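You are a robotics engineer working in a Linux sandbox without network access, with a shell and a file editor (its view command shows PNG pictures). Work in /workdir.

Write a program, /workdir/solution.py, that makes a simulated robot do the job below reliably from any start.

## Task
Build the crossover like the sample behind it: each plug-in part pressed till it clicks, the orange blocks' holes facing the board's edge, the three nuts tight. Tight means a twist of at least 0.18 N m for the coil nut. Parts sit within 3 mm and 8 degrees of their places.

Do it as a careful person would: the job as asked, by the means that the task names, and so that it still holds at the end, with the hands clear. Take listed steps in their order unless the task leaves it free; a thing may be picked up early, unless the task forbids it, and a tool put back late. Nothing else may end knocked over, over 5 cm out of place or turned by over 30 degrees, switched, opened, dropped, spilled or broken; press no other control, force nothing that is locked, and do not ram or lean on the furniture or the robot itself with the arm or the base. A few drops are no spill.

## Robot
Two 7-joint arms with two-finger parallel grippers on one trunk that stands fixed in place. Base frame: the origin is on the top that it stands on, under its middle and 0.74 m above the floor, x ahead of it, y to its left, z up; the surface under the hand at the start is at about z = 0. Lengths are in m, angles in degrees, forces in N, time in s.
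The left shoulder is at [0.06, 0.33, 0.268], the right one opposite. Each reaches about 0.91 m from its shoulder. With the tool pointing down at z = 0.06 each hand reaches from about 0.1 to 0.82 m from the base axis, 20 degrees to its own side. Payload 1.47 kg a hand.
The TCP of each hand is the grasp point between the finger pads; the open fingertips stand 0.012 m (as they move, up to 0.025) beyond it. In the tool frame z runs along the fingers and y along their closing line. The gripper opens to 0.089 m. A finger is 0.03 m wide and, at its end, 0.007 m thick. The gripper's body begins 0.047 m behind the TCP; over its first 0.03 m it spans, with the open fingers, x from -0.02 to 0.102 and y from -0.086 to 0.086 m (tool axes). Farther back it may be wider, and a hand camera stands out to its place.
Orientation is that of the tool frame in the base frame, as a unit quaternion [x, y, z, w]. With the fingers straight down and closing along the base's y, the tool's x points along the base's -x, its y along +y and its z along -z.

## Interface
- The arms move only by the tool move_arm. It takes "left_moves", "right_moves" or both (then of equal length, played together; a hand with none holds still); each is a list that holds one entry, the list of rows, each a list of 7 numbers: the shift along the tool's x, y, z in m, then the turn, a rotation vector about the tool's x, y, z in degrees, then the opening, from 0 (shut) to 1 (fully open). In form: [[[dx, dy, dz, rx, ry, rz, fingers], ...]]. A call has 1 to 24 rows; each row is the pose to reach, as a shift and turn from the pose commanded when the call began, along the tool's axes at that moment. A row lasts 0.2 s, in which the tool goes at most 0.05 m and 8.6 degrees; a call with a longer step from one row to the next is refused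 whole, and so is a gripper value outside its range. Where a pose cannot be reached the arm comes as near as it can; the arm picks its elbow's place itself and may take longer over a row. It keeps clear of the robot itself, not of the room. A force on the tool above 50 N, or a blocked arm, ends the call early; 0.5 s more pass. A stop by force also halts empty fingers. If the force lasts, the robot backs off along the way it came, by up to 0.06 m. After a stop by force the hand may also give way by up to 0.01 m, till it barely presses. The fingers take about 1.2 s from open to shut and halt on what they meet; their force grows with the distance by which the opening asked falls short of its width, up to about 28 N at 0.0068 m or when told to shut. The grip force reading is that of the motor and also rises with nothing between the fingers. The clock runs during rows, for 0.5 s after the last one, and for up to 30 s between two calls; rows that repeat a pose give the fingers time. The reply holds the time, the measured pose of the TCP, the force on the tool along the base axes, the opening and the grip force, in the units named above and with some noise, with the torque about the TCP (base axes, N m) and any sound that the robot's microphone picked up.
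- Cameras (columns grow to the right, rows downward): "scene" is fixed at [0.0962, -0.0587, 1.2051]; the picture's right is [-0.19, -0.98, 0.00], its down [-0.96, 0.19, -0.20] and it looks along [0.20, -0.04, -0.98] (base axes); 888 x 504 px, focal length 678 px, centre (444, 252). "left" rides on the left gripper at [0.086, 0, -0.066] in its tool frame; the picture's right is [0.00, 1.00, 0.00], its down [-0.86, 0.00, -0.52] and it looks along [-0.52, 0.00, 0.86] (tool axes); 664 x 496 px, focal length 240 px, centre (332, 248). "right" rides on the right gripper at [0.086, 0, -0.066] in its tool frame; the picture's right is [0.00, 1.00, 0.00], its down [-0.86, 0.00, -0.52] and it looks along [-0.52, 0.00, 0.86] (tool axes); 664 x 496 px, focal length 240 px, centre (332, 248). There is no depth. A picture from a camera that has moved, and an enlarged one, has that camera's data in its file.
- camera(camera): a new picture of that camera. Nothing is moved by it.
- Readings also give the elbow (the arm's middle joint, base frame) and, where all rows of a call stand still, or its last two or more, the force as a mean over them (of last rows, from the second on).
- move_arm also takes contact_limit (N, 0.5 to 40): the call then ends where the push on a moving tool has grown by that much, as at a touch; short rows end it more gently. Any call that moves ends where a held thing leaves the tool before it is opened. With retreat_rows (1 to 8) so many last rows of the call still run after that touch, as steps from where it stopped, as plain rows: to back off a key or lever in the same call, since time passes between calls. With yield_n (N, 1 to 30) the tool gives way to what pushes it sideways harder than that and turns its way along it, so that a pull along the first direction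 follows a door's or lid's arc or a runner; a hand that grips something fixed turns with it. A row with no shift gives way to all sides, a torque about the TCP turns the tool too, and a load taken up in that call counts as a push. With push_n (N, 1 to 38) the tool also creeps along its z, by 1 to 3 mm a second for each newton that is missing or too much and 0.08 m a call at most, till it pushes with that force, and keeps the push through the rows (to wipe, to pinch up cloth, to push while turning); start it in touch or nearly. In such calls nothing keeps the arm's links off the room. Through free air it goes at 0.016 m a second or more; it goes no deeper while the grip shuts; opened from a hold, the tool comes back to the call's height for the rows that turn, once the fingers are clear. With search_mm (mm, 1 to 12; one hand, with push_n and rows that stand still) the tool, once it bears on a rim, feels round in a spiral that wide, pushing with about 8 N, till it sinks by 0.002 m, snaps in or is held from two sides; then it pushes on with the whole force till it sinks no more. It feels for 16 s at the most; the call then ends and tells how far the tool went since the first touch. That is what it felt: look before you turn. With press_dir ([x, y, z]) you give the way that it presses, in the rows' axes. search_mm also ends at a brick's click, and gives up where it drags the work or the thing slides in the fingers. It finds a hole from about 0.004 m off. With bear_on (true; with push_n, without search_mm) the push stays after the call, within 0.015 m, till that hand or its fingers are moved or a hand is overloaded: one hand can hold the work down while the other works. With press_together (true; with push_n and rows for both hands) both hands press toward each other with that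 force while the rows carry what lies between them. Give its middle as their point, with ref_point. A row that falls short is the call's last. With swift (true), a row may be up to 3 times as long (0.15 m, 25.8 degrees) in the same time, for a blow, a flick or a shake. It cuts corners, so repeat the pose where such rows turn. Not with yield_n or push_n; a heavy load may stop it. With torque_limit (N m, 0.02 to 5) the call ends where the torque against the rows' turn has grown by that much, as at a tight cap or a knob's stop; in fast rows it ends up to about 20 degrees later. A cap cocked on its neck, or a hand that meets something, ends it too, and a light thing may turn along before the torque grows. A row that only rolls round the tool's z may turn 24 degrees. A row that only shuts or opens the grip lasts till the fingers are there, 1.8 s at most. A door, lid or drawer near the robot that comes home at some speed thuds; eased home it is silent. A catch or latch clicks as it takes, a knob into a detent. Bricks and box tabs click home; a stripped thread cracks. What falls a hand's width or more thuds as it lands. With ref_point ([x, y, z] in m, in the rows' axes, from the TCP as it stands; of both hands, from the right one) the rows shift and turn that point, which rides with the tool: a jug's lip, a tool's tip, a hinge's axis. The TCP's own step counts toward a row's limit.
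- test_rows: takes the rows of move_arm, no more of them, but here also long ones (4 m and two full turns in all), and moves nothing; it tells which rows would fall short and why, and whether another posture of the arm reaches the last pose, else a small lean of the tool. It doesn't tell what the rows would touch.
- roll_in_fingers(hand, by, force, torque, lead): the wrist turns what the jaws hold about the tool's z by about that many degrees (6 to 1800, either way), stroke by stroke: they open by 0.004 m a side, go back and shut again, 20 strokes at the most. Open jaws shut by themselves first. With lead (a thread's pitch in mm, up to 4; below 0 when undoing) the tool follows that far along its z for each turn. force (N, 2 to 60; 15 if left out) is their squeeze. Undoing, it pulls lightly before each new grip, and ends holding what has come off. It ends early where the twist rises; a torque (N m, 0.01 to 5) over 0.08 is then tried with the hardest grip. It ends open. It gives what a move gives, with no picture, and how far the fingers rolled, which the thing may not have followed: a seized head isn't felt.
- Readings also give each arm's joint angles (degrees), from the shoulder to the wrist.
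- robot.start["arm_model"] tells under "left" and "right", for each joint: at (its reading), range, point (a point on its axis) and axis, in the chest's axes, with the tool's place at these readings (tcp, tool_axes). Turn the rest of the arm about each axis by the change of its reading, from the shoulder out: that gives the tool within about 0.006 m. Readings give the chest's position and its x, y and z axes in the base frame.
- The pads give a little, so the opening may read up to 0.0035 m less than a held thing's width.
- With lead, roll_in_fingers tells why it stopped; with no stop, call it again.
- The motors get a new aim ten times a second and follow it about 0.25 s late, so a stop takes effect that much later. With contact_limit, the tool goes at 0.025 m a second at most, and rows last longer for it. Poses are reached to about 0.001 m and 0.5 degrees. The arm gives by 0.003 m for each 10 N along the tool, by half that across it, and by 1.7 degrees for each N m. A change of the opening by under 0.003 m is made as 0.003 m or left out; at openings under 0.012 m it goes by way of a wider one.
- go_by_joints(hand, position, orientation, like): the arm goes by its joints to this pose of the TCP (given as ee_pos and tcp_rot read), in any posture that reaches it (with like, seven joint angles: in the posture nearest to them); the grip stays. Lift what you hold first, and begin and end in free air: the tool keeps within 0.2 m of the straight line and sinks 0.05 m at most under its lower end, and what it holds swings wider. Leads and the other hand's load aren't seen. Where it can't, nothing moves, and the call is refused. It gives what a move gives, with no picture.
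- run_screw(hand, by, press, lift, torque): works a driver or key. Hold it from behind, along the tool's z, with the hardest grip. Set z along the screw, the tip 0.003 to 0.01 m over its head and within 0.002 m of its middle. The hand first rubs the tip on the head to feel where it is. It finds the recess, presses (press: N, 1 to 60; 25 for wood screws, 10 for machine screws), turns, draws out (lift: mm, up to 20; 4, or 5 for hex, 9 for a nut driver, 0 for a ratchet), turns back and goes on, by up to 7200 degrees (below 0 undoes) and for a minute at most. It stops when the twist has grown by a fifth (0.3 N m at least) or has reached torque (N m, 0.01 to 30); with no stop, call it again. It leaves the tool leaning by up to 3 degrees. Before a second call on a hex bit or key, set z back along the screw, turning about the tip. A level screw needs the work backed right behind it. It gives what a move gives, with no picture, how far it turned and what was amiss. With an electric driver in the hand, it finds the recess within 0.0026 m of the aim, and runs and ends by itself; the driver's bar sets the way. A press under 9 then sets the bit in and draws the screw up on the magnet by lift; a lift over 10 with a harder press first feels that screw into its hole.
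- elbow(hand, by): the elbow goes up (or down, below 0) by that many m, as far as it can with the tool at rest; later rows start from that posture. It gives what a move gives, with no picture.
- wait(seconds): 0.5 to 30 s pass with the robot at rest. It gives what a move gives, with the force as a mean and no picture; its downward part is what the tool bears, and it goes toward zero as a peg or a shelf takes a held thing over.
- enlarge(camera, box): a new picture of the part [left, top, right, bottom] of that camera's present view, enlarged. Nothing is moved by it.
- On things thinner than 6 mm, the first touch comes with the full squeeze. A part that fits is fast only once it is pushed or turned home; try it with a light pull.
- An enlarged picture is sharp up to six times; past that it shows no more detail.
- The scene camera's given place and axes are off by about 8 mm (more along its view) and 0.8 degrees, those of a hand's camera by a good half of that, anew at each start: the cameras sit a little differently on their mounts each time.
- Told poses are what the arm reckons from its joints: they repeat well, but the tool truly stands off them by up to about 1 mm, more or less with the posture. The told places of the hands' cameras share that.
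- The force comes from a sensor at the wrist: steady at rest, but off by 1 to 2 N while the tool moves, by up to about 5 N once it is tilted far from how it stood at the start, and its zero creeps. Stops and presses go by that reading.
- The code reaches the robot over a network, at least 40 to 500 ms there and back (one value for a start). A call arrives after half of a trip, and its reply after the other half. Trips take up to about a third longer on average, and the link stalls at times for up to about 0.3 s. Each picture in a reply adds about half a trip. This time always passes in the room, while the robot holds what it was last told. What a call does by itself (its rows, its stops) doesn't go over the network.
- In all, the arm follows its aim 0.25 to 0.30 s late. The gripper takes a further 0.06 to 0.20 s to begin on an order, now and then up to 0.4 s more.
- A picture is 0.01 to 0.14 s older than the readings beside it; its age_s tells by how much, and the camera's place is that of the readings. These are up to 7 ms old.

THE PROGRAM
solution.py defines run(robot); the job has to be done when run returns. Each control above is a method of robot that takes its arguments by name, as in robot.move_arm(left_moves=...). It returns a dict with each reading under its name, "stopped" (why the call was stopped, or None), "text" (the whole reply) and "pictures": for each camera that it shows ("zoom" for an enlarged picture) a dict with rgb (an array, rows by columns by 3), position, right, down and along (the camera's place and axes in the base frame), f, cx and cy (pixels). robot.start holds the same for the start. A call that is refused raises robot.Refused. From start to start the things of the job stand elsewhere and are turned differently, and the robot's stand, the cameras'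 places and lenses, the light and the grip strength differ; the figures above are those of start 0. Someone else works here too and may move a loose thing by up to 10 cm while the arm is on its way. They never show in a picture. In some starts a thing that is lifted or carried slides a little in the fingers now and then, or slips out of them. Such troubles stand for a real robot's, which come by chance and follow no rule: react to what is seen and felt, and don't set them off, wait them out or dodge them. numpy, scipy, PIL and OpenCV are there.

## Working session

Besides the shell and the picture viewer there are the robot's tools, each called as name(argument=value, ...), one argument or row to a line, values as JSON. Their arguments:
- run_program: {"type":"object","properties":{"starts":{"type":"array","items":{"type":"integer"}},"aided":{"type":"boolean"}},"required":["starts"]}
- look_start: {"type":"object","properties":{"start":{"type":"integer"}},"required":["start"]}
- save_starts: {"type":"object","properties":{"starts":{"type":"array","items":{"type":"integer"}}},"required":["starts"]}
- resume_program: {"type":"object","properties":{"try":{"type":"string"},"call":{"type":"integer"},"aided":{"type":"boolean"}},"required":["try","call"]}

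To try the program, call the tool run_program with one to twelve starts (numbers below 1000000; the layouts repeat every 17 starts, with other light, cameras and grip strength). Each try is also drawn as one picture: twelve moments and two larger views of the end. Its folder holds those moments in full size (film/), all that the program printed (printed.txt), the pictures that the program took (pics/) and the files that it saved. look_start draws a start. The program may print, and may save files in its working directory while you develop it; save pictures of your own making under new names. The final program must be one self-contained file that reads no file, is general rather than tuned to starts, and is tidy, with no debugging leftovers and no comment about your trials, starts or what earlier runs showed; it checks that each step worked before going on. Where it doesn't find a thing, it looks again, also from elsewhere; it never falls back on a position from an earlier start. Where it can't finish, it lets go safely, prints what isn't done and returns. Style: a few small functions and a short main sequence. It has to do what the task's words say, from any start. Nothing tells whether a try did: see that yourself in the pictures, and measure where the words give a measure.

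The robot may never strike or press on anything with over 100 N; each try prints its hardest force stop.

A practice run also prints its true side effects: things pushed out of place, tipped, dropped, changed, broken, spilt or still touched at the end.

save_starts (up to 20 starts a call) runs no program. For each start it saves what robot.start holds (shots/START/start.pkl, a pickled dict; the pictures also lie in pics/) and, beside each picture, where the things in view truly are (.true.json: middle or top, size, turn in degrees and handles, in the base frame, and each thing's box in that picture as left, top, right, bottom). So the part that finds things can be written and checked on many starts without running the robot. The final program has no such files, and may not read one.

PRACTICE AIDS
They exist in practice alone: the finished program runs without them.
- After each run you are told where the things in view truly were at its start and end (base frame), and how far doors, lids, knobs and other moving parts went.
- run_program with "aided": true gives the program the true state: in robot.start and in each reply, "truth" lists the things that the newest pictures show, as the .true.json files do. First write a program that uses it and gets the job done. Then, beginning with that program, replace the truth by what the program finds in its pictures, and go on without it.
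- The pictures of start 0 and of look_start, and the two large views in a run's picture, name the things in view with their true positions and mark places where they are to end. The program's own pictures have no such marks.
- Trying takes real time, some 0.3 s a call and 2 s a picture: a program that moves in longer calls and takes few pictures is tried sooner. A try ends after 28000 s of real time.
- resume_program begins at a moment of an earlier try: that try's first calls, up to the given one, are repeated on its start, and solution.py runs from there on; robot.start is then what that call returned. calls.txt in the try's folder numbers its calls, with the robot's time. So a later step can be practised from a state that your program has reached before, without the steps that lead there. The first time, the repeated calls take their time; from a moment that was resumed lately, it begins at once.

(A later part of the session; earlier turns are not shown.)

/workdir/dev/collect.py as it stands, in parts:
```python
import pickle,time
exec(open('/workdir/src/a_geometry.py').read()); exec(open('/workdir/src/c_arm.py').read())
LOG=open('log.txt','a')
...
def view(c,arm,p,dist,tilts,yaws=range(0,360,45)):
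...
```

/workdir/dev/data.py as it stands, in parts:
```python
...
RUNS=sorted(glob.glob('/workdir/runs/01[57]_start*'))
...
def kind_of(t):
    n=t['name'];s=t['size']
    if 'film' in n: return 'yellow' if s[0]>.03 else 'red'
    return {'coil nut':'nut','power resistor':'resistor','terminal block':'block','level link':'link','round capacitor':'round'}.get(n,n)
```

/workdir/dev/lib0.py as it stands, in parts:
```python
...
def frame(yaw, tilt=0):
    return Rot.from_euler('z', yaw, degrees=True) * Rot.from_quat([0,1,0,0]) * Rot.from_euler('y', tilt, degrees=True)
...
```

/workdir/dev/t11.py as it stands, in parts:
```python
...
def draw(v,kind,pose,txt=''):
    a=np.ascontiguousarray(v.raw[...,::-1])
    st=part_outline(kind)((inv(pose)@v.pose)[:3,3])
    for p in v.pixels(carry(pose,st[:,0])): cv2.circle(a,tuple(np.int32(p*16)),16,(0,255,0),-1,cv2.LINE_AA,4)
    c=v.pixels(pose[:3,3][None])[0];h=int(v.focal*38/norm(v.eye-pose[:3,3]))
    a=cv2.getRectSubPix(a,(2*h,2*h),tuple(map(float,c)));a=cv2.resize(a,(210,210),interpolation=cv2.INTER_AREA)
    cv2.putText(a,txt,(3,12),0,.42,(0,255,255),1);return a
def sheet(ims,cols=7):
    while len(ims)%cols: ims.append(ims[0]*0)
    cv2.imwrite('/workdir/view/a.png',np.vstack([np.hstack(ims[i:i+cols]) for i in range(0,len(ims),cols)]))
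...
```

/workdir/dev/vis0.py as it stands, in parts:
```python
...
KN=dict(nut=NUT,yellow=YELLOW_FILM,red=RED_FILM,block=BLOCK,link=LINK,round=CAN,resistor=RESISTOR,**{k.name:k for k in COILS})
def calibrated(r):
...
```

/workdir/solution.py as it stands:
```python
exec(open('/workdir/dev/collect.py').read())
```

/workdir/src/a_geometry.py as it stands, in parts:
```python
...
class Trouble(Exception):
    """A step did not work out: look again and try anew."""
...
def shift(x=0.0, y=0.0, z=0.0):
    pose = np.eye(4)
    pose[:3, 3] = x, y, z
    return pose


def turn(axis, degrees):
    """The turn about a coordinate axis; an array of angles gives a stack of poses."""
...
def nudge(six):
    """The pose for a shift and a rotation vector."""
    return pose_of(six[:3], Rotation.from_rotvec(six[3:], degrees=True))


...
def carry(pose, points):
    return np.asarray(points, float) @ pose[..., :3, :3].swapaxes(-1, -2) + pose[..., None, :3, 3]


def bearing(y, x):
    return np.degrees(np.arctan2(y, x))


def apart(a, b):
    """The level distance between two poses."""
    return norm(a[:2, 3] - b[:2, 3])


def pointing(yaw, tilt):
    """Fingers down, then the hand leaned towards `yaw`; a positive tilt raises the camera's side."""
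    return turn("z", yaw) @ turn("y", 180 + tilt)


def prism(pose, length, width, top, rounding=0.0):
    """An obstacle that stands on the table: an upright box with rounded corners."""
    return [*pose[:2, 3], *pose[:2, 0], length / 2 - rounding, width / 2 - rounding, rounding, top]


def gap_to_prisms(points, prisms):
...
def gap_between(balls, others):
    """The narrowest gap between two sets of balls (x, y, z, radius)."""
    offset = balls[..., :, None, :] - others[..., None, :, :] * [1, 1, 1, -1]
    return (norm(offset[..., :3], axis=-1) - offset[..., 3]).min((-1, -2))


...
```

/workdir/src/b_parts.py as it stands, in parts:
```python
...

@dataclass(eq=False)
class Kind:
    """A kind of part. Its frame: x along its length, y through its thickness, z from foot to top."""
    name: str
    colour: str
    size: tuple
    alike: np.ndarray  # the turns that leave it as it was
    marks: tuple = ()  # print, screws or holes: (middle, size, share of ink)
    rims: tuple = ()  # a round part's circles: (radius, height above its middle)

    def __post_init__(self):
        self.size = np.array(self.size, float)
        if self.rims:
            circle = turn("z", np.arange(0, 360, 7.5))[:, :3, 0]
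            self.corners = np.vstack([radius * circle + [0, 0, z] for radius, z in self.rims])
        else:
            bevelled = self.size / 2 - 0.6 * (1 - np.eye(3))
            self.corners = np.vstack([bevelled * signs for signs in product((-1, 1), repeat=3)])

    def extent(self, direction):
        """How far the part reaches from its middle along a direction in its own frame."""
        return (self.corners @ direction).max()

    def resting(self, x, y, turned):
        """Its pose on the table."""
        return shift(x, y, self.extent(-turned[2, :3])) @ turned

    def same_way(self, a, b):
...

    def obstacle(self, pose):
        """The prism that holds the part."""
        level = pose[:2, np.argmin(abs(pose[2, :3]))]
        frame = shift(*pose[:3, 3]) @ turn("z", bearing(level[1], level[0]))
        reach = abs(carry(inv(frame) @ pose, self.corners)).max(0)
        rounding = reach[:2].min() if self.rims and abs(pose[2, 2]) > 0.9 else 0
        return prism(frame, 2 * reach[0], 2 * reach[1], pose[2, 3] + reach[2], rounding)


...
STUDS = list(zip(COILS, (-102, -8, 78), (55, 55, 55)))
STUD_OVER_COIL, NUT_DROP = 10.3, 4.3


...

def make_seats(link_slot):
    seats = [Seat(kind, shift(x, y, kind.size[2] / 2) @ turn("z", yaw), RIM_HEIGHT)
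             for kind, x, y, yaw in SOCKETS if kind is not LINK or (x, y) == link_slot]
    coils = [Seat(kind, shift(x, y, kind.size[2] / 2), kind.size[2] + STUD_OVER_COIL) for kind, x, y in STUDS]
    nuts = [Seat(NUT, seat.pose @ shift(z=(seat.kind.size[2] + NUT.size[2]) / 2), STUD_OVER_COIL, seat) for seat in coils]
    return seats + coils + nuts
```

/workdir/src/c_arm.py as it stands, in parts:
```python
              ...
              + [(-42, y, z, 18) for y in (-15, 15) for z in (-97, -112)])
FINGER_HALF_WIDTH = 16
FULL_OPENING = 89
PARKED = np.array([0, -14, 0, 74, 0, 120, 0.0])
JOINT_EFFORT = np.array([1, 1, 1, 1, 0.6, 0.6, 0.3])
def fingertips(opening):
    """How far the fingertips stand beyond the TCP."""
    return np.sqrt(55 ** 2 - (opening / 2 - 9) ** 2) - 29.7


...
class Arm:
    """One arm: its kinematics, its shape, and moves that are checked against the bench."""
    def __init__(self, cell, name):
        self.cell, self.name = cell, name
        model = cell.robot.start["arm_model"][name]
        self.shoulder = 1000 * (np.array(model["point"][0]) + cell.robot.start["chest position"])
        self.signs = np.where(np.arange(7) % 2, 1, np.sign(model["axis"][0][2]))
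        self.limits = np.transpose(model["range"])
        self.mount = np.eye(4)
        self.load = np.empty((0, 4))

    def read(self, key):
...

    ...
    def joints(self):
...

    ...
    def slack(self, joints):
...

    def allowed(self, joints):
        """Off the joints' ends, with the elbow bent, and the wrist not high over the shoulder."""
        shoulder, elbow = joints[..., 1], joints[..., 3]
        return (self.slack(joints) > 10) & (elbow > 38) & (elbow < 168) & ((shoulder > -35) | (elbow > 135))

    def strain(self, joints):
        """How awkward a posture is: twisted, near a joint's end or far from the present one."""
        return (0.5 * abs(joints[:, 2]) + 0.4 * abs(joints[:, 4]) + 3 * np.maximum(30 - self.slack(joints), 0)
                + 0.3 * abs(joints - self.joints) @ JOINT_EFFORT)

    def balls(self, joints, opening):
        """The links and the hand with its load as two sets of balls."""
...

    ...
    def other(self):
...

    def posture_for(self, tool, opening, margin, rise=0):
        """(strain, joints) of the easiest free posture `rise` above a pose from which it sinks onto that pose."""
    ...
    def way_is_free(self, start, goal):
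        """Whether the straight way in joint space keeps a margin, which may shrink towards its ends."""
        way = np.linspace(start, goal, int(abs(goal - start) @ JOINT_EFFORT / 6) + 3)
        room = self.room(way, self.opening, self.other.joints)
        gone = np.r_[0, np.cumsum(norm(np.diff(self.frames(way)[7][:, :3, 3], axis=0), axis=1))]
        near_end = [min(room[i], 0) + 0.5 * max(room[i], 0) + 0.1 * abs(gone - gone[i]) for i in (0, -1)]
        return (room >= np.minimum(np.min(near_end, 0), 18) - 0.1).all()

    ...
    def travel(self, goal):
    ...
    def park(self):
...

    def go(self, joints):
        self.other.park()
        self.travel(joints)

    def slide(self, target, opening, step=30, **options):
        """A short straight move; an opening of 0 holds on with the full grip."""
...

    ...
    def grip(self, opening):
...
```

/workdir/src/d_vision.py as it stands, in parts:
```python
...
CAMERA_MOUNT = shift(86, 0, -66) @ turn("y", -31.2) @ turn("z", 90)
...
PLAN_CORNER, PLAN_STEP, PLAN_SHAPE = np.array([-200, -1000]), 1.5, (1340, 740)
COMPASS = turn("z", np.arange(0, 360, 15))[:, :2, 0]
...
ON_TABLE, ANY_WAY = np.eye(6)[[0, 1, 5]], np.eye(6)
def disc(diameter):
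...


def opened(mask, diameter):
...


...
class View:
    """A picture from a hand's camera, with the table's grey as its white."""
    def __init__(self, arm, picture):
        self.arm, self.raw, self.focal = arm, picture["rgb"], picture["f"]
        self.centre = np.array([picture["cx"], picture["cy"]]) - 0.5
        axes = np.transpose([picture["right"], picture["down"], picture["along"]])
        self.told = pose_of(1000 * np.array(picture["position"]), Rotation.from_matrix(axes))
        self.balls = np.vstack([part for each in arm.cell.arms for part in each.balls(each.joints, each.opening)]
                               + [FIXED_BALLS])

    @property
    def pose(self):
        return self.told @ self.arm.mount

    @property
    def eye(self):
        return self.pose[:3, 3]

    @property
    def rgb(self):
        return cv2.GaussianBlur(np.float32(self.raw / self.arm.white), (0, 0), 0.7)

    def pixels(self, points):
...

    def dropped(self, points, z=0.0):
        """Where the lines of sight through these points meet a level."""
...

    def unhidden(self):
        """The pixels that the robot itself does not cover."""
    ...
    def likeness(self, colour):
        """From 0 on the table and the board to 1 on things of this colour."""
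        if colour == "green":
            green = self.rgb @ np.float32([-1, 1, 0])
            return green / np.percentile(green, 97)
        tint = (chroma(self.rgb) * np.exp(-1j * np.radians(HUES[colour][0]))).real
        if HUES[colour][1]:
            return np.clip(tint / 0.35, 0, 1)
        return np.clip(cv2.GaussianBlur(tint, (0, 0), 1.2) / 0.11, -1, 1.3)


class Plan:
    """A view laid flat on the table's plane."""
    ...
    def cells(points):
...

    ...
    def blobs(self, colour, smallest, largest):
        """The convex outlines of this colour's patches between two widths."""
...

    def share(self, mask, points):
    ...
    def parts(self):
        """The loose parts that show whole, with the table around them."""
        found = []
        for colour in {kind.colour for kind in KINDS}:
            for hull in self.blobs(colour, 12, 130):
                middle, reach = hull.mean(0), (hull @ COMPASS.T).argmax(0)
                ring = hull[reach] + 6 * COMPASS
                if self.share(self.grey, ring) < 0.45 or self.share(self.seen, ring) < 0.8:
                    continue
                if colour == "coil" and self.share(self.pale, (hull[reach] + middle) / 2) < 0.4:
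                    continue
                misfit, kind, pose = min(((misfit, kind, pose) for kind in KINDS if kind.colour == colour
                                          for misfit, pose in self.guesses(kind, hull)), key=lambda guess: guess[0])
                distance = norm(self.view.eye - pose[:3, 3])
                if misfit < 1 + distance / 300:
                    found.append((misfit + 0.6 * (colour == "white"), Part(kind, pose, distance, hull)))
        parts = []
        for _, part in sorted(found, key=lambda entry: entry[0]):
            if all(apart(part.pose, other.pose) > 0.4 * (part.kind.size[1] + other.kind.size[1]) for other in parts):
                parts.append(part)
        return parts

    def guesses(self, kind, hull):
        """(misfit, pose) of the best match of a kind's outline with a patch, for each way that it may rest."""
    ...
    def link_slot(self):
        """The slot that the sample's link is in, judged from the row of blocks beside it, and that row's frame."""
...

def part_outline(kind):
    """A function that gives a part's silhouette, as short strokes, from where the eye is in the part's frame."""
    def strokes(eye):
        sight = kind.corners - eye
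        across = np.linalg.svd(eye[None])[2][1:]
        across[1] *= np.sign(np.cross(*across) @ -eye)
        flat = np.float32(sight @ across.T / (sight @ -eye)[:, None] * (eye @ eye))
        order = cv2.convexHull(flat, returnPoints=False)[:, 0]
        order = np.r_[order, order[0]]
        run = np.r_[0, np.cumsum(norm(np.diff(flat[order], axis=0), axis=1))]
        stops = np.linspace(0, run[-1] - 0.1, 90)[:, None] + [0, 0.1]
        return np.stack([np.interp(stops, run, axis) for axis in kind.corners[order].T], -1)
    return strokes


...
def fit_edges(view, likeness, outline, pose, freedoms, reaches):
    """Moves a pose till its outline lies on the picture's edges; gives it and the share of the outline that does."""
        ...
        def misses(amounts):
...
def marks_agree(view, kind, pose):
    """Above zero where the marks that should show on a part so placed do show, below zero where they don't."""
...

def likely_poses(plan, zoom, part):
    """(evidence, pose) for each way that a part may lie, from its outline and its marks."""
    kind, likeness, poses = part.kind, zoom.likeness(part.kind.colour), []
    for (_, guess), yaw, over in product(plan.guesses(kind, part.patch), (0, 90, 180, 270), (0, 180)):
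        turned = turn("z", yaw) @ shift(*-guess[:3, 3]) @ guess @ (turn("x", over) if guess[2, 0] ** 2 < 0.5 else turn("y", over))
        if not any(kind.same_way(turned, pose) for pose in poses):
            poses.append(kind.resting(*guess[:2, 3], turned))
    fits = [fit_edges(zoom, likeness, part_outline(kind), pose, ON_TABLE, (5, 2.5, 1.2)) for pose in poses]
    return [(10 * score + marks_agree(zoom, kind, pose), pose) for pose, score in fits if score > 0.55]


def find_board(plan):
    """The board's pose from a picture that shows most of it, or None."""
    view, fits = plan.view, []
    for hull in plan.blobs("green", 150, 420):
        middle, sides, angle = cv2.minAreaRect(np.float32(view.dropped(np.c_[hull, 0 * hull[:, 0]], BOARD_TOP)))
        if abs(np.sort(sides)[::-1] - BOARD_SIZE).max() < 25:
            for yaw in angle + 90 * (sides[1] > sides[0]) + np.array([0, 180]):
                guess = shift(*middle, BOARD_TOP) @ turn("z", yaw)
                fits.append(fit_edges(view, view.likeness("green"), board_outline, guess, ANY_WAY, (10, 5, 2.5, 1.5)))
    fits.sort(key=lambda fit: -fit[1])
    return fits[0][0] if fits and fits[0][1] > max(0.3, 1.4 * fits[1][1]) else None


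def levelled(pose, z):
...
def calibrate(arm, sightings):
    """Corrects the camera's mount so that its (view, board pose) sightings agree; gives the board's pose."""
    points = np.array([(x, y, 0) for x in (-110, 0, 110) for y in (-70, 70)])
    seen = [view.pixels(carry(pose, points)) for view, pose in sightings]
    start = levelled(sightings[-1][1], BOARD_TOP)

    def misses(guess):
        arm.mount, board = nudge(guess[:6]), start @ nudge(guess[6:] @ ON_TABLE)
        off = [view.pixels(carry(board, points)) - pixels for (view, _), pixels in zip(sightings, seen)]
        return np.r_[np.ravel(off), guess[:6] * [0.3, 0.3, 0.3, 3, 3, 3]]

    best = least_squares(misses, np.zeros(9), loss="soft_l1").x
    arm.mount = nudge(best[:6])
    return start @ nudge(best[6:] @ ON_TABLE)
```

View /workdir/view/a.png

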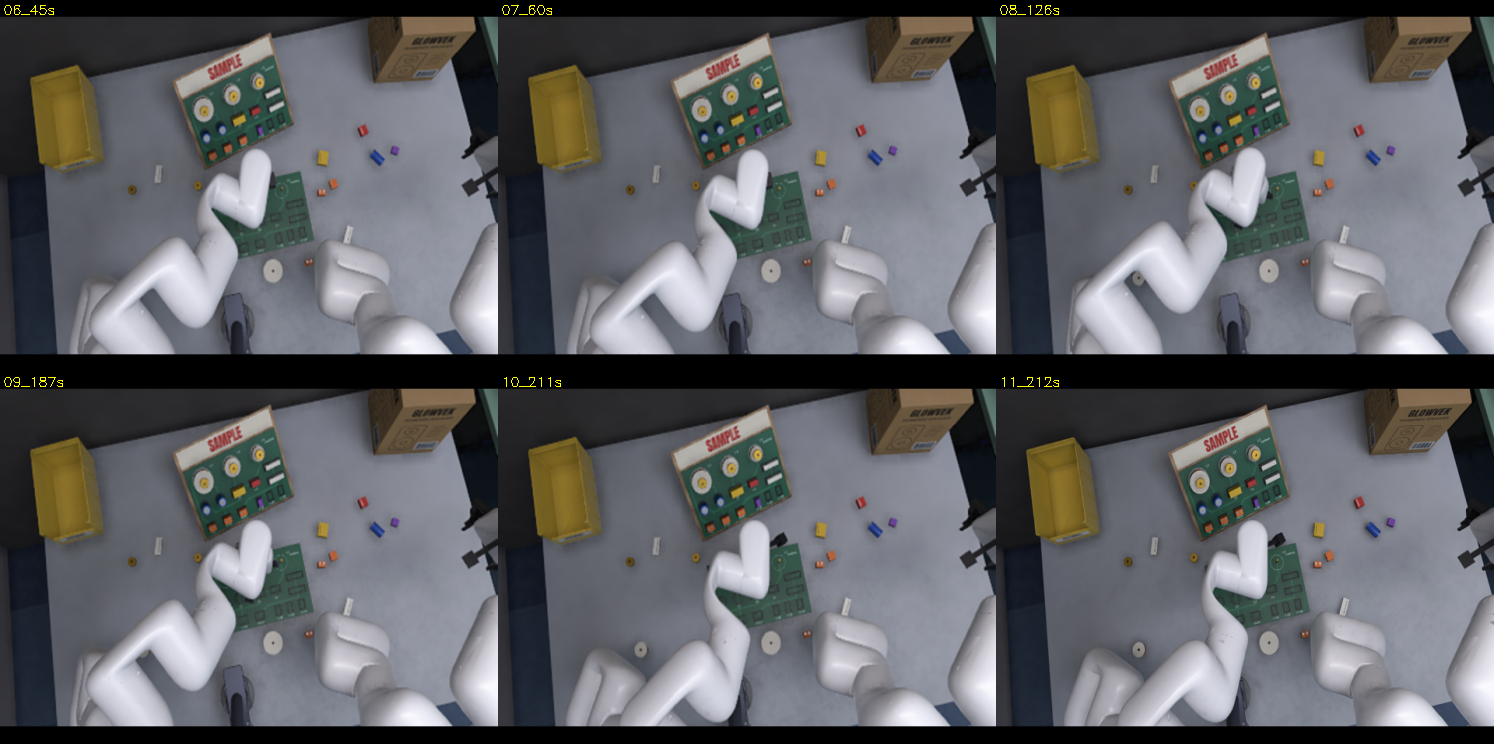

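```bash
cd /workdir
python - <<'E'
s=open('src/b_parts.py').read()
a=s.index('@dataclass(eq=False)\nclass Seat');b=s.index('def make_seats')
s=s[:a]+'''@dataclass(eq=False)
class Seat:
    """A place on the board and the part that belongs there."""
    kind: Kind
    pose: np.ndarray  # of the seated part, in the board's frame
    entry: float  # how far above that the part meets the rim or the stud
    needs: "Seat" = None
    filled: bool = False
    done: bool = False
    tries: int = 0


@dataclass(eq=False)
class Part:
    """A loose part, as it was seen from `distance` away."""
    kind: Kind
    pose: np.ndarray
    distance: float = 0
    tries: int = 0


'''+s[b:]
s=s.replace('''    def obstacle(self, pose):''','''    def flips_needed(self, pose):
        """How many quarter turns it takes to stand the part on its foot."""
        return round(1 - (pose @ self.alike)[:, 2, 2].max())

    def obstacle(self, pose):''')
s=s.replace('''STUD_OVER_COIL, NUT_DROP = 10.3, 4.3
''','''STUD_OVER_COIL, NUT_DROP, THREAD_PITCH = 10.3, 4.3, 1.0
SAMPLE_ROW_HEIGHT = 55  # of the blocks on the sloping sample
SAMPLE_STEPS = [(-22, 75), (12, 122), (55, 172)]  # its height, from so far behind that row on
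''')
open('src/b_parts.py','w').write(s)

s=open('src/c_arm.py').read()
s=s.replace('''FINGER_HALF_WIDTH = 16
''','''FIXED_BALLS = ([(60, y, z, 42 + z / 20) for y in (-330, 330) for z in range(40, 300, 47)]
               + [(0, 0, 30, 50), (0, 0, 90, 45)])
FIXTURES = ([prism(shift(60, y), *size) for y in (-330, 330) for size in ((100, 100, 320, 50), (128, 128, 14, 64))]
            + [prism(shift(), 110, 110, 100, 55), prism(shift(-15), 180, 64, 190), prism(shift(), 50, 50, 2000, 25)])
FINGER_HALF_WIDTH = 16
''')
s=s.replace('''        self.mount = np.eye(4)
''','''        self.mount, self.white = np.eye(4), None
''')
s=s.replace("return (self.slack(joints) > 10) & (elbow > 38) & (elbow < 168) & ((shoulder > -35) | (elbow > 135))",
"return (self.slack(joints) > 10) & (elbow > 38) & (elbow < 166) & (shoulder > np.where(elbow > 135, -60, -35))")
s=s.replace("+ 0.3 * abs(joints - self.joints) @ JOINT_EFFORT)","+ 5 * np.maximum(joints[:, 3] - 150, 0) + 0.3 * abs(joints - self.joints) @ JOINT_EFFORT)")
s=s.replace('''        room = self.room(way, self.opening, self.other.joints)
        gone''','''        hand = self.balls(way, self.opening)[1]
        room = np.minimum(self.room(way, self.opening, self.other.joints), (hand[..., 2] - hand[..., 3]).min(1) - 40)
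        gone''')
open('src/c_arm.py','w').write(s)

s=open('src/d_vision.py').read()
s=s.replace("Part(kind, pose, distance, hull)","Part(kind, pose, distance)")
s=s.replace('''    @property
    def rgb(self):
        return cv2.GaussianBlur(np.float32(self.raw / self.arm.white), (0, 0), 0.7)
''','''    @property
    def rgb(self):
        return cv2.GaussianBlur(np.float32(self.raw / self.arm.white), (0, 0), 0.7)
''')
s=s.replace('''            return green / np.percentile(green, 97)
''','''            return green / np.maximum(cv2.blur(cv2.dilate(green, disc(25)), (25, 25)), 0.35 * np.percentile(green, 97))
''')
a=s.index('def likely_poses');b=s.index('def find_board')
s=s[:a]+'''def fit_part(view, kind, pose, reaches=(5, 2.5, 1.2), freedoms=ON_TABLE):
    return fit_edges(view, view.likeness(kind.colour), part_outline(kind), pose, freedoms, reaches)


def likely_poses(plan, zoom, part):
    """(evidence, pose) for each way that a part may lie, from its outline and its marks."""
    kind, spot, poses = part.kind, plan.view.dropped(part.pose[:3, 3]), []
    patch = min(plan.blobs(kind.colour, 12, 130), key=lambda hull: norm(hull.mean(0) - spot), default=None)
    if patch is None or norm(patch.mean(0) - spot) > 25:
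        return []
    for (_, guess), yaw, over in product(plan.guesses(kind, patch), (0, 90, 180, 270), (0, 180)):
        turned = turn("z", yaw) @ shift(*-guess[:3, 3]) @ guess @ turn("y" if abs(guess[2, 0]) > 0.5 else "x", over)
        if not any(kind.same_way(turned, pose) for pose in poses):
            poses.append(kind.resting(*guess[:2, 3], turned))
    fits = [fit_part(zoom, kind, pose) for pose in poses]
    return [(10 * score + marks_agree(zoom, kind, pose), pose) for pose, score in fits if score > 0.55]


'''+s[b:]
open('src/d_vision.py','w').write(s)
E
sed -i '/^SAMPLE_ROW_HEIGHT=45/d;/^FIXED_BALLS=/d' dev/vis0.py
cat > dev/t21.py <<'E'
exec(open('/workdir/dev/t11.py').read().split("if __name__")[0])
import collections
ims=[];M=collections.defaultdict(list)
for r in RUNS:
    V,T=calibrated(r)
    for i,v in enumerate(V):
        if not v.zoom or kind_of(v.tag) not in KN: continue
        k=kind_of(v.tag);kind=KN[k];P=np.array(v.tag['centre'])*1e3;t=time.time()
        res=sorted(likely_poses(Plan(v),v.zoom,Part(kind,shift(*P))),key=lambda e:-e[0])
        if not res: print('none',r[-2:],i,k);continue
        pose=res[0][1];rest=[e for e,p in res if not kind.same_way(p,pose)];m=res[0][0]-(rest[0] if rest else 0);M[k].append(round(float(m),1))
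        if k in sys.argv[1].split(','):
            a=draw(v.zoom,kind,pose,f'{r[-2:]}/{i} m{m:.1f} f{kind.flips_needed(pose)}');c=v.zoom.pixels(pose[:3,3][None])[0];h=int(v.zoom.focal*38/norm(v.eye-pose[:3,3]))
            for ax,col in(([0,0,25],(0,0,255)),([0,-25,0],(255,255,0))):
                q=(v.zoom.pixels(carry(pose,[ax]))[0]-c)*105/h+105;cv2.arrowedLine(a,(105,105),tuple(np.int32(q)),col,1,cv2.LINE_AA)
            ims.append(a)
print(time.time()-t);[print(k,m) for k,m in M.items()];sheet(ims[:28])
E
time python dev/t21.py block
```

```text
none 18 13 medium coil
0.4275200366973877
resistor [1.9, 2.0, 2.2, 2.0, 2.1, 2.1, 2.0, 1.8, 2.0, 2.2, 1.5, 1.9, 2.1]
nut [1.9, 1.9, 2.2, 0.9, 1.2, 2.2, 2.1, 1.0, 1.8, 1.7, 1.2, 2.7, 2.7, 1.0, 1.7, 1.6, 1.4, 1.1, 1.3, 2.6, 2.5, 2.1, 2.4]
small coil [9.3, 9.0, 9.3, 9.5, 9.3]
medium coil [9.0, 8.1, 9.4, 9.1, 8.6, 9.2, 8.3]
round [0.0, 1.0, 1.0, 0.0, 1.0, 0.1, 1.0, 0.1, 1.0, 0.0, 1.0, 0.0, 0.9, 1.0, 0.1, 0.9]
link [9.7, 9.8, 9.8, 3.5]
block [0.0, 2.0, 2.0, 4.0, 2.0, 1.0, 4.0, 4.0, 2.0, 2.0, 2.0, 0.0, 1.9, 2.0, 2.0, 2.0, 3.6, 2.0, 3.7, 2.0, 2.0, 0.0, 0.0, 2.0, 2.0]
red [2.0, 2.0, 2.0, 2.0, 2.0, 2.0, 2.0]
yellow [1.9, 2.0, 2.0, 2.0, 2.0, 2.0, 2.0]
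large coil [8.4, 9.5, 9.0, 9.0, 7.8, 9.1, 8.7]
real	2m11.876s
user	2m1.620s
sys	0m2.112s
```

View /workdir/view/a.png

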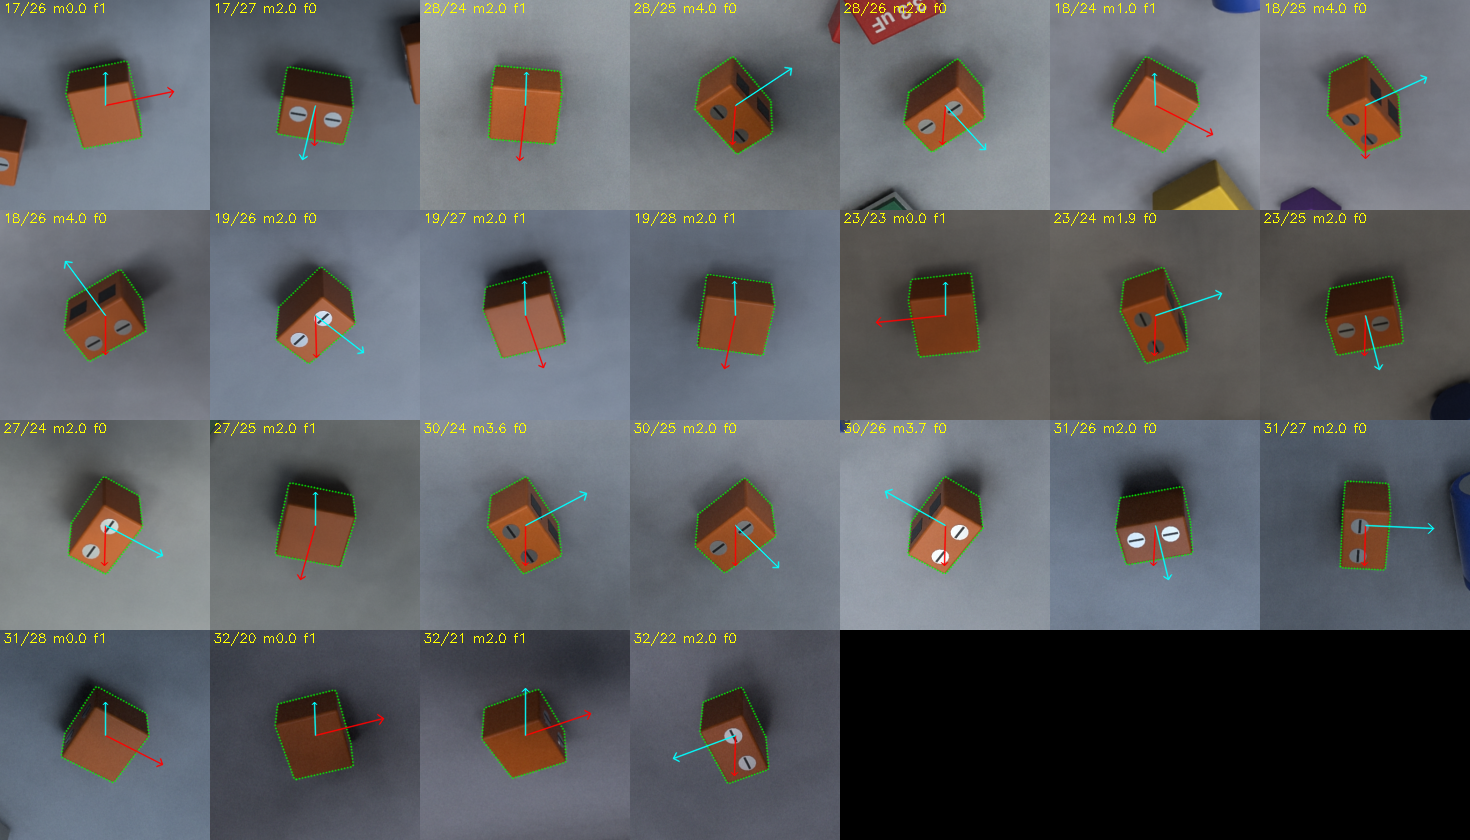

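```bash
cd /workdir; cat > src/e_cell.py <<'E'
# ---------------------------------------------------------------- the bench

COARSE = 4  # cells of a plan to one of the map of tall things
TALL = 280


class Cell:
    """What is known of the bench, kept up to date from the hands' pictures."""

    def __init__(self, robot):
        self.robot, self.reading = robot, robot.start
        self.random = np.random.default_rng(0)
        self.arms = [Arm(self, name) for name in ("left", "right")]
        self.active = self.board = self.sample = self.taken = None
        self.parts, self.seats, self.sample_sightings = [], [], []
        self.seen, self.floor = np.zeros((2, *PLAN_SHAPE), bool)[:, ::COARSE, ::COARSE]
        self.grid = np.dstack([*np.indices(self.seen.shape)[::-1] * PLAN_STEP * COARSE + PLAN_CORNER[:, None, None],
                               0 * self.seen])
        hands = np.vstack([arm.balls(arm.joints, arm.opening)[1] for arm in self.arms])
        self.walls = np.array([670, max(540, hands[:, 1].max() + 50), max(540, -hands[:, 1].min() + 50)])
        self.update_map()

    def call(self, control, **arguments):
        reply = getattr(self.robot, control)(**arguments)
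        if "clock" in reply:
            self.reading = reply
        return reply

    def built(self):
        """The prisms of the sample and of the board with all that is on it."""
        prisms = []
        if self.sample is not None:
            prisms += [prism(self.sample @ shift(y=(front + 235) / 2), 330, 235 - front, top) for front, top in SAMPLE_STEPS]
        if self.board is not None:
            prisms.append(prism(self.board, *BOARD_SIZE, BOARD_TOP))
            prisms += [prism(self.board @ shift(x, y) @ turn("z", yaw), *kind.size[:2] + 6, BOARD_TOP + RIM_HEIGHT - 1)
                       for kind, x, y, yaw in SOCKETS]
            prisms += [prism(self.board @ shift(x, y), 6, 6, BOARD_TOP + kind.size[2] + STUD_OVER_COIL, 3)
                       for kind, x, y in STUDS]
            prisms += [seat.kind.obstacle(self.board @ seat.pose) for seat in self.seats if seat.filled]
        return prisms

    def update_obstacles(self):
        back, left, right = self.walls + 1000
        walls = [prism(shift(*middle), 2000, 2000, 2000) for middle in ((back, 0), (400, left), (400, -right))]
        loose = [part.kind.obstacle(part.pose) for part in self.parts if part is not self.taken]
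        self.prisms = np.array(FIXTURES + self.built() + walls + loose)

    def update_map(self):
        """Whatever is wide and has never shown as table is taken to be tall."""
        modelled = gap_to_prisms(self.grid, FIXTURES + self.built()[:4]) < 25
        tall = opened(~self.floor & ~modelled & (self.seen | (self.grid[..., 0] > 450)), 70 / PLAN_STEP / COARSE)
        self.clearance = cv2.distanceTransform(1 - tall, cv2.DIST_L2, 5) * PLAN_STEP * COARSE
        for part in self.parts:
            self.walls = np.maximum(self.walls, part.pose[[0, 1, 1], 3] * [1, 1, -1] + [110, 200, 200])
        self.update_obstacles()

    def mapped(self, layer, points):
        column, row = np.moveaxis(np.rint(Plan.cells(points[..., :2]) / COARSE).astype(int), -1, 0)
        return layer[row.clip(0, layer.shape[0] - 1), column.clip(0, layer.shape[1] - 1)]

    def distance(self, points):
        """From each point to the nearest obstacle."""
        tall = np.hypot(self.mapped(self.clearance, points), np.maximum(points[..., 2] - TALL, 0))
        return np.minimum(gap_to_prisms(points, self.prisms), tall)

    def gap(self, balls):
        """The narrowest gap between a set of balls and the bench; the fingers may come close to the table."""
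        return (np.minimum(self.distance(balls), balls[..., 2] + 3) - balls[..., 3]).min(-1)

    def picture(self, arm):
        self.call("wait", seconds=0.5)
        return View(arm, self.call("camera", camera=arm.name)["pictures"][arm.name])

    def zoom(self, arm, point):
        """An enlarged picture of what lies round a point."""
        self.call("wait", seconds=0.5)
        lens = self.robot.start["pictures"][arm.name]
        x, y, depth = carry(inv(arm.tool @ CAMERA_MOUNT @ arm.mount), [point])[0]
        size = np.array(lens["rgb"].shape[1::-1])
        half = size * min(70 * lens["f"] / depth / size[0], 0.45)
        middle = np.clip(np.array([x, y]) * lens["f"] / depth + [lens["cx"], lens["cy"]], half, size - half)
        box = np.r_[middle - half, middle + half].astype(int).tolist()
        return View(arm, self.call("enlarge", camera=arm.name, box=box)["pictures"]["zoom"])

    def observe(self, arm):
        """Takes a picture and learns from it where the table is free, and where the sample and the parts are."""
        view = self.picture(arm)
        if arm.white is None:
            balance_white(view)
        plan = Plan(view)
        self.seen |= plan.seen[::COARSE, ::COARSE]
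        self.floor |= plan.table[::COARSE, ::COARSE]
        if len(self.sample_sightings) < 7 and (sighting := plan.link_slot()):
            self.sample_sightings.append(sighting)
            frames = np.array([frame for _, frame in self.sample_sightings])
            self.sample = levelled(np.median(frames, 0), 0)
        if self.sample is not None and self.board is not None:
            self.update_parts(plan)
        self.update_map()
        return plan

    def update_parts(self, plan):
        eye = plan.view.eye
        for part in list(self.parts):
            footprint = plan.view.dropped(part.pose[:3, 3]) + 4 * COMPASS
            if norm(eye - part.pose[:3, 3]) < 1.3 * part.distance and plan.share(plan.table, footprint) > 0.95:
                self.parts.remove(part)
        for part in plan.parts():
            if gap_to_prisms(np.linspace(part.pose[:3, 3], eye, 40), self.built()).min() == 0:
                continue
            known = min(self.parts, key=lambda known: apart(known.pose, part.pose), default=None)
            if known is None or apart(known.pose, part.pose) > 0.5 * min(known.kind.size[1], part.kind.size[1]) + 6:
                self.parts.append(part)
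            elif part.distance < 1.1 * known.distance:
                known.kind, known.pose, known.distance = part.kind, part.pose, part.distance

    def look_at(self, point, distance, arms=None, yaws=range(0, 360, 45), tilts=(10, 25, -10, 40)):
        """Brings a hand's camera to where it sees a point, looking along one of the yaws; gives that arm, or None."""
        for tilt in tilts:
            options = []
            for arm, yaw in product(arms or self.arms, yaws):
                camera = pointing(yaw, tilt) @ CAMERA_MOUNT
                tool = shift(*point - distance * camera[:3, 2] - camera[:3, 3]) @ pointing(yaw, tilt)
                sight = point - np.outer(np.linspace(0.2, 0.8, 9) * distance, camera[:3, 2])
                if gap_to_prisms(sight, FIXTURES + self.built()).min() > 10 and (found := arm.posture_for(tool, 60, 10)):
                    if gap_between(np.c_[sight, np.full(9, 10)], arm.balls(found[1], 60)[0]) > 0:
                        options.append((found[0] + 50 * (arm is not self.active), arm, found[1]))
            for _, arm, joints in sorted(options, key=lambda option: option[0])[:2]:
                try:
                    arm.go(joints)
                    return arm
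                except Trouble:
                    continue
        return None

    def fit_board(self, view, reaches):
        """The board's pose as one picture has it, or None if the board is not where it was."""
        likeness, shown = view.likeness("green"), view.unhidden()
        for seat in self.seats:
            if seat.filled:
                outline = view.pixels(carry(self.board @ seat.pose, seat.kind.corners))
                cv2.fillConvexPoly(shown, cv2.convexHull(np.int32(outline)), 0)
        pose, score = fit_edges(view, np.where(shown, likeness, np.nan), board_outline, self.board, ANY_WAY, reaches)
        if score < 0.35 or abs(pose[2, 3] - BOARD_TOP) > 4 or pose[2, 2] < 0.999:
            return None
        self.board = levelled(pose, BOARD_TOP)
        self.update_obstacles()
        return pose


def find_the_board(cell, arms=None):
    """Looks over the bench till the board shows."""
    for x, y in product((270, 200, 340), (0, 180, -180)):
        if arm := cell.look_at(np.array([x, y, 0.0]), 430, arms, tilts=(25, 10)):
            if (pose := find_board(cell.observe(arm))) is not None:
                cell.board = levelled(pose, BOARD_TOP)
                return cell.update_map()
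    raise Trouble("the board is nowhere to be seen")


def calibrate_on_board(cell, arm):
    """Shows the board to a hand's camera from four sides."""
    for _ in range(3):
        find_the_board(cell, [arm])
        sightings = []
        for yaw in (0, 90, 180, 270):
            if cell.look_at(cell.board[:3, 3], 230, [arm], (yaw - 20, yaw, yaw + 20), (10, 25, 0, 40)):
                plan = cell.observe(arm)
                if (pose := find_board(plan)) is not None:
                    sightings.append((plan.view, pose))
        if len(sightings) >= 3 and (board := calibrate(arm, sightings)) is not None:
            cell.board = board
            return cell.update_map()
    raise Trouble("could not calibrate a camera")


def sweep(cell, points, distance, arms=None):
    for x, y in points:
        if arm := cell.look_at(np.array([x, y, 0.0]), distance, arms, tilts=(15, 0, -15, 30)):
            cell.observe(arm)


def survey(cell):
    """Calibrates both cameras, reads the sample and maps the bench."""
    for arm, side in zip(cell.arms, (1, -1)):
        arm.grip(FULL_OPENING)
        calibrate_on_board(cell, arm)
        for x, y in product((500, 440), cell.board[1, 3] + side * np.array([0, 150, -150])):
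            if len(cell.sample_sightings) < 3:
                sweep(cell, [(x, y)], 380, [arm])
        sweep(cell, [(150, side * 150), (170, side * 520), (470, side * 520), (430, cell.board[1, 3] + side * 220)], 380, [arm])
    slots = [slot for slot, _ in cell.sample_sightings]
    if not slots:
        raise Trouble("could not read the sample")
    cell.seats = make_seats(max(slots, key=slots.count))


def inspect(cell, part):
    """Looks at a part from nearby, from more sides if need be, till it is clear how it lies."""
    kind, totals, tried = part.kind, [], []
    for _ in range(4):
        diagonal = bearing(*np.array(kind.obstacle(part.pose))[[3, 2]]) + 45
        arm = None
        for yaws in (np.arange(0, 360, 90), np.arange(22.5, 360, 45)):
            fresh = [yaw for yaw in diagonal + yaws if all(np.cos(np.radians(yaw - old)) < 0.8 for old in tried)]
            arm = arm or cell.look_at(part.pose[:3, 3], 200, None, fresh, (0, -15, 15, 35))
        if arm is None:
            break
        tried.append(bearing(*-arm.tool[[1, 0], 0]))
        plan = cell.observe(arm)
        if part not in cell.parts or part.kind is not kind:
            raise Trouble(f"the {kind.name} is no longer there")
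        poses = likely_poses(plan, cell.zoom(arm, part.pose[:3, 3]), part)
        if poses:
            floor = min((total for total, _ in totals), default=0)
            totals = sorted(((evidence + max((total for total, old in totals if kind.same_way(old, pose)), default=floor), pose)
                             for evidence, pose in poses), key=lambda entry: -entry[0])
            best, part.pose = totals[0]
            if all(best - total > 0.75 for total, pose in totals if not kind.same_way(pose, part.pose)):
                break
    if not totals:
        cell.parts.remove(part)
        raise Trouble(f"found no {kind.name} where one seemed to be")
    part.distance = 200


E
python - <<'E'
s=open('/workdir/src/d_vision.py').read()
s=s.replace('''def part_outline(kind):''','''def balance_white(view):
    """Takes the table's grey in a picture of the bench's middle as that camera's white."""
    view.arm.white = np.median(view.raw.reshape(-1, 3), 0).mean() * np.ones(3)
    left, top = Plan.cells(np.array([100, -350])).astype(int)
    right, bottom = Plan.cells(np.array([500, 350])).astype(int)
    for _ in range(3):
        plan = Plan(view)
        view.arm.white *= np.median(plan.rgb[top:bottom, left:right][plan.grey[top:bottom, left:right]], 0)


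def part_outline(kind):''')
s=s.replace('''    best = least_squares(misses, np.zeros(9), loss="soft_l1").x
    arm.mount = nudge(best[:6])
    return start @ nudge(best[6:] @ ON_TABLE)
''','''    best = least_squares(misses, np.zeros(9), loss="soft_l1").x
    if abs(misses(best)[:-6]).max() > 3:
        arm.mount = np.eye(4)
        return None
    return start @ nudge(best[6:] @ ON_TABLE)

''')
s=s.replace("agree; gives the board's pose.","agree; gives that pose, or None.")
open('/workdir/src/d_vision.py','w').write(s)
s=open('/workdir/src/c_arm.py').read()
s=s.replace('''        self.other.park()
        self.travel(joints)
''','''        self.other.park()
        self.cell.active = self
        self.travel(joints)
''')
open('/workdir/src/c_arm.py','w').write(s)
E
cat > src/f_job.py <<'E'
# ---------------------------------------------------------------- planning how to move a part

HOVER = 65
FLIP_TILT = 60  # a part taken with this tilt stands a quarter turn higher once the hand leans 30 degrees back


@dataclass(eq=False)
class Pick:
    """A way to take hold of a part."""
    arm: Arm
    kind: Kind
    hold: np.ndarray  # the tool's pose in the part's frame
    width: float
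    opening: float
    joints: np.ndarray  # hovering above it
    strain: float
    flip: bool


@dataclass(eq=False)
class Transfer:
    pick: Pick
    target: np.ndarray  # the part's pose at the end
    joints: np.ndarray  # hovering above that
    seat: Seat = None


def grip_height(kind):
    """How far above a part's foot the fingertips must stay when it is seated."""
    return 4.5 if kind in COILS or kind is NUT else RIM_HEIGHT + 2.5


def grasp(kind, pose, yaw, tilt, height, flip):
    """The tool's pose for a grasp with the fingers' lowest corner at a height, and the width between them."""
    tool = pointing(yaw, tilt)
    width = 2 * kind.extent(tool[:3, 1] @ pose[:3, :3])
    lean = turn("z", yaw)[:3, 0]
    beyond = 12 * np.sin(np.radians(tilt))
    if flip:
        beyond = min(beyond, kind.extent(-lean @ pose[:3, :3]) - FINGER_HALF_WIDTH * np.cos(np.radians(tilt)))
    tips = [*pose[:2, 3], height + FINGER_HALF_WIDTH * abs(np.sin(np.radians(tilt)))] - beyond * lean
    return shift(*tips) @ tool @ shift(z=-fingertips(width)), width


def picks(cell, kind, pose, tilts, height, flip=False):
    """The free grasps of a part, easiest first for each tilt."""
    round_top = kind.rims and abs(pose[2, 2]) > 0.9
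    yaws = bearing(*pose[[1, 0], np.argmin(abs(pose[2, :3]))]) + np.arange(0, 360, 30 if round_top else 90)
    for tilt in tilts:
        found = []
        for arm, yaw in product(cell.arms, yaws):
            if flip and kind.flips_needed(turn("y", -90) @ turn("z", -yaw) @ pose) >= kind.flips_needed(pose):
                continue
            tool, width = grasp(kind, pose, yaw, tilt, height, flip)
            for spare in (16, 8):
                if free := arm.posture_for(tool, width + spare, 1.5, HOVER):
                    strain = free[0] + 50 * (arm is not cell.active) + 5 * (16 - spare)
                    found.append(Pick(arm, kind, inv(pose) @ tool, width, width + spare, free[1], strain, flip))
                    break
        yield from sorted(found, key=lambda pick: pick.strain)


def open_spots(cell, start, goal):
    """Free places on the table, those on the way from start to goal first."""
    spots = np.array([(x, y, 0.0) for x in range(140, 520, 20) for y in range(-600, 600, 20)])
    room = cell.distance(spots) * cell.mapped(cell.seen, spots)
    cost = norm(spots - goal, axis=1) + 0.6 * norm(spots - start, axis=1) - 4 * np.minimum(room, 90)
    cost[room < 48] = np.inf
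    while np.isfinite(cost.min()):
        spot = spots[cost.argmin()]
        cost[norm(spots - spot, axis=1) < 70] = np.inf
        yield spot


def stagings(cell, pick, pose, goal):
    """Transfers that set a held part down on the table."""
    tool = pose @ pick.hold
    yaw = bearing(-tool[0, 1], tool[1, 1])
    turned = turn("y", -90 * pick.flip) @ turn("z", -yaw) @ shift(*-pose[:3, 3]) @ pose
    for spot in islice(open_spots(cell, pose[:3, 3], goal), 10):
        found = []
        for target in (pick.kind.resting(*spot[:2], spin @ turned) for spin in turn("z", yaw + np.arange(0, 360, 45))):
            if free := pick.arm.posture_for(shift(z=2) @ target @ pick.hold, pick.opening, 2.5, HOVER):
                found.append((free[0], Transfer(pick, target, free[1])))
        yield from (transfer for _, transfer in sorted(found, key=lambda entry: entry[0])[:2])


def fittings(cell, kind, pose, seat, known):
    """Transfers that take an upright part to its seat, easiest first; `known` keeps what is found out at the seat."""
    found = []
    for pick in picks(cell, kind, pose, [0], grip_height(kind)):
        for target in cell.board @ seat.pose @ kind.alike:
            tool = target @ pick.hold
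            key = (pick.arm, *np.rint(20 * tool[:3, 0]), *np.rint(20 * tool[:3, 2]))
            if key not in known:
                known[key] = pick.arm.posture_for(tool, pick.width + 7, 1, HOVER) if tool[2, 2] < -0.99 else None
            if known[key]:
                found.append((pick.strain + known[key][0], Transfer(pick, target, known[key][1], seat)))
    return [transfer for _, transfer in sorted(found, key=lambda entry: entry[0])]


def transfers(cell, kind, pose, seat, stops, known):
    """First transfers of the ways that bring a part to its seat with so many stops on the table."""
    if stops == 0:
        yield from fittings(cell, kind, pose, seat, known)
        return
    flips = kind.flips_needed(pose)
    choices = list(islice(picks(cell, kind, pose, [FLIP_TILT], 1.5, True), 3)) if flips else []
    if stops > flips:
        choices += islice(picks(cell, kind, pose, (0, 20, -20, 40, -30, 60), 2), 4)
    for pick in choices:
        for transfer in islice(stagings(cell, pick, pose, (cell.board @ seat.pose)[:3, 3]), 6):
            if next(transfers(cell, kind, transfer.target, seat, stops - 1, known), None):
                yield transfer


def plan_transfer(cell, part, seat):
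    known, flips = {}, part.kind.flips_needed(part.pose)
    for stops in (flips, flips + 1):
        options = list(islice(transfers(cell, part.kind, part.pose, seat, stops, known), 1 + part.tries))
        if options:
            return options[part.tries % len(options)]
    raise Trouble(f"found no way to bring the {part.kind.name} to its place")


# ---------------------------------------------------------------- handling a part

def lift(arm, opening):
    """Straight up, till the fingers are above all that stands on the table."""
    arm.slide(shift(z=max(HOVER + 30 - arm.tool[2, 3], 40)) @ arm.tool, opening)


def let_go(arm, opening):
    arm.grip(opening)
    arm.load = np.empty((0, 4))
    lift(arm, opening)


def pick_up(cell, part, pick):
    """Takes a part and lifts it; gives its pose in the tool's frame."""
    arm, kind = pick.arm, part.kind
    arm.other.park()
    arm.grip(pick.opening)
    arm.go(pick.joints)
    pose, score = fit_part(cell.zoom(arm, part.pose[:3, 3]), kind, part.pose, (4, 2, 1.2))
    if score < 0.4 or apart(pose, part.pose) > 5:
        raise Trouble(f"the {kind.name} has moved")
    part.pose = pose
    if arm.slide(pose @ pick.hold, pick.opening, contact_limit=6)["stopped"] and apart_3d(arm.tool, pose @ pick.hold) > 3:
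        lift(arm, pick.opening)
        raise Trouble(f"the fingers met something on their way to the {kind.name}")
    arm.grip(0)
    if not -4 < arm.opening - pick.width < 2:
        let_go(arm, pick.opening)
        raise Trouble(f"the fingers did not get the {kind.name}")
    held = measure_held(cell, arm, kind, inv(pick.hold))
    arm.load = np.array([[*held[:3, 3], norm(kind.size) / 2.3]])
    cell.parts.remove(part)
    lift(arm, 0)
    return held


def measure_held(cell, arm, kind, held):
    """The pose of a held part in the tool's frame; its height is taken as known."""
    view = cell.zoom(arm, (arm.tool @ held)[:3, 3])
    pose, score = fit_part(view, kind, arm.tool @ held, (2.5, 1.2))
    return inv(arm.tool) @ pose if score > 0.3 else held


def set_down(cell, part, transfer):
    pick, arm = transfer.pick, transfer.pick.arm
    arm.go(transfer.joints)
    arm.slide(shift(z=1.5) @ transfer.target @ pick.hold, 0, contact_limit=5)
    part.pose = transfer.target
    cell.parts.append(part)
    let_go(arm, pick.opening)


def height_over(seat_pose, arm, held):
    return (arm.tool @ held)[2, 3] - seat_pose[2, 3]


def steer(arm, held, pose):
    """Brings a held part to a pose, going by the measured pose till it is there."""
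    for _ in range(3):
        arm.slide(pose @ inv(held), 0)
        arm.cell.call("wait", seconds=0.5)
        if apart(arm.tool @ held, pose) < 0.25:
            return


def enter(cell, transfer, held):
    """Lowers a held part into its socket or onto its stud, till it bears; gives the seat's pose."""
    arm, seat = transfer.pick.arm, transfer.seat
    on_board = inv(cell.board) @ transfer.target
    for height in (None, seat.entry + 4):
        pass
E
echo
```

```text
(no output)
```

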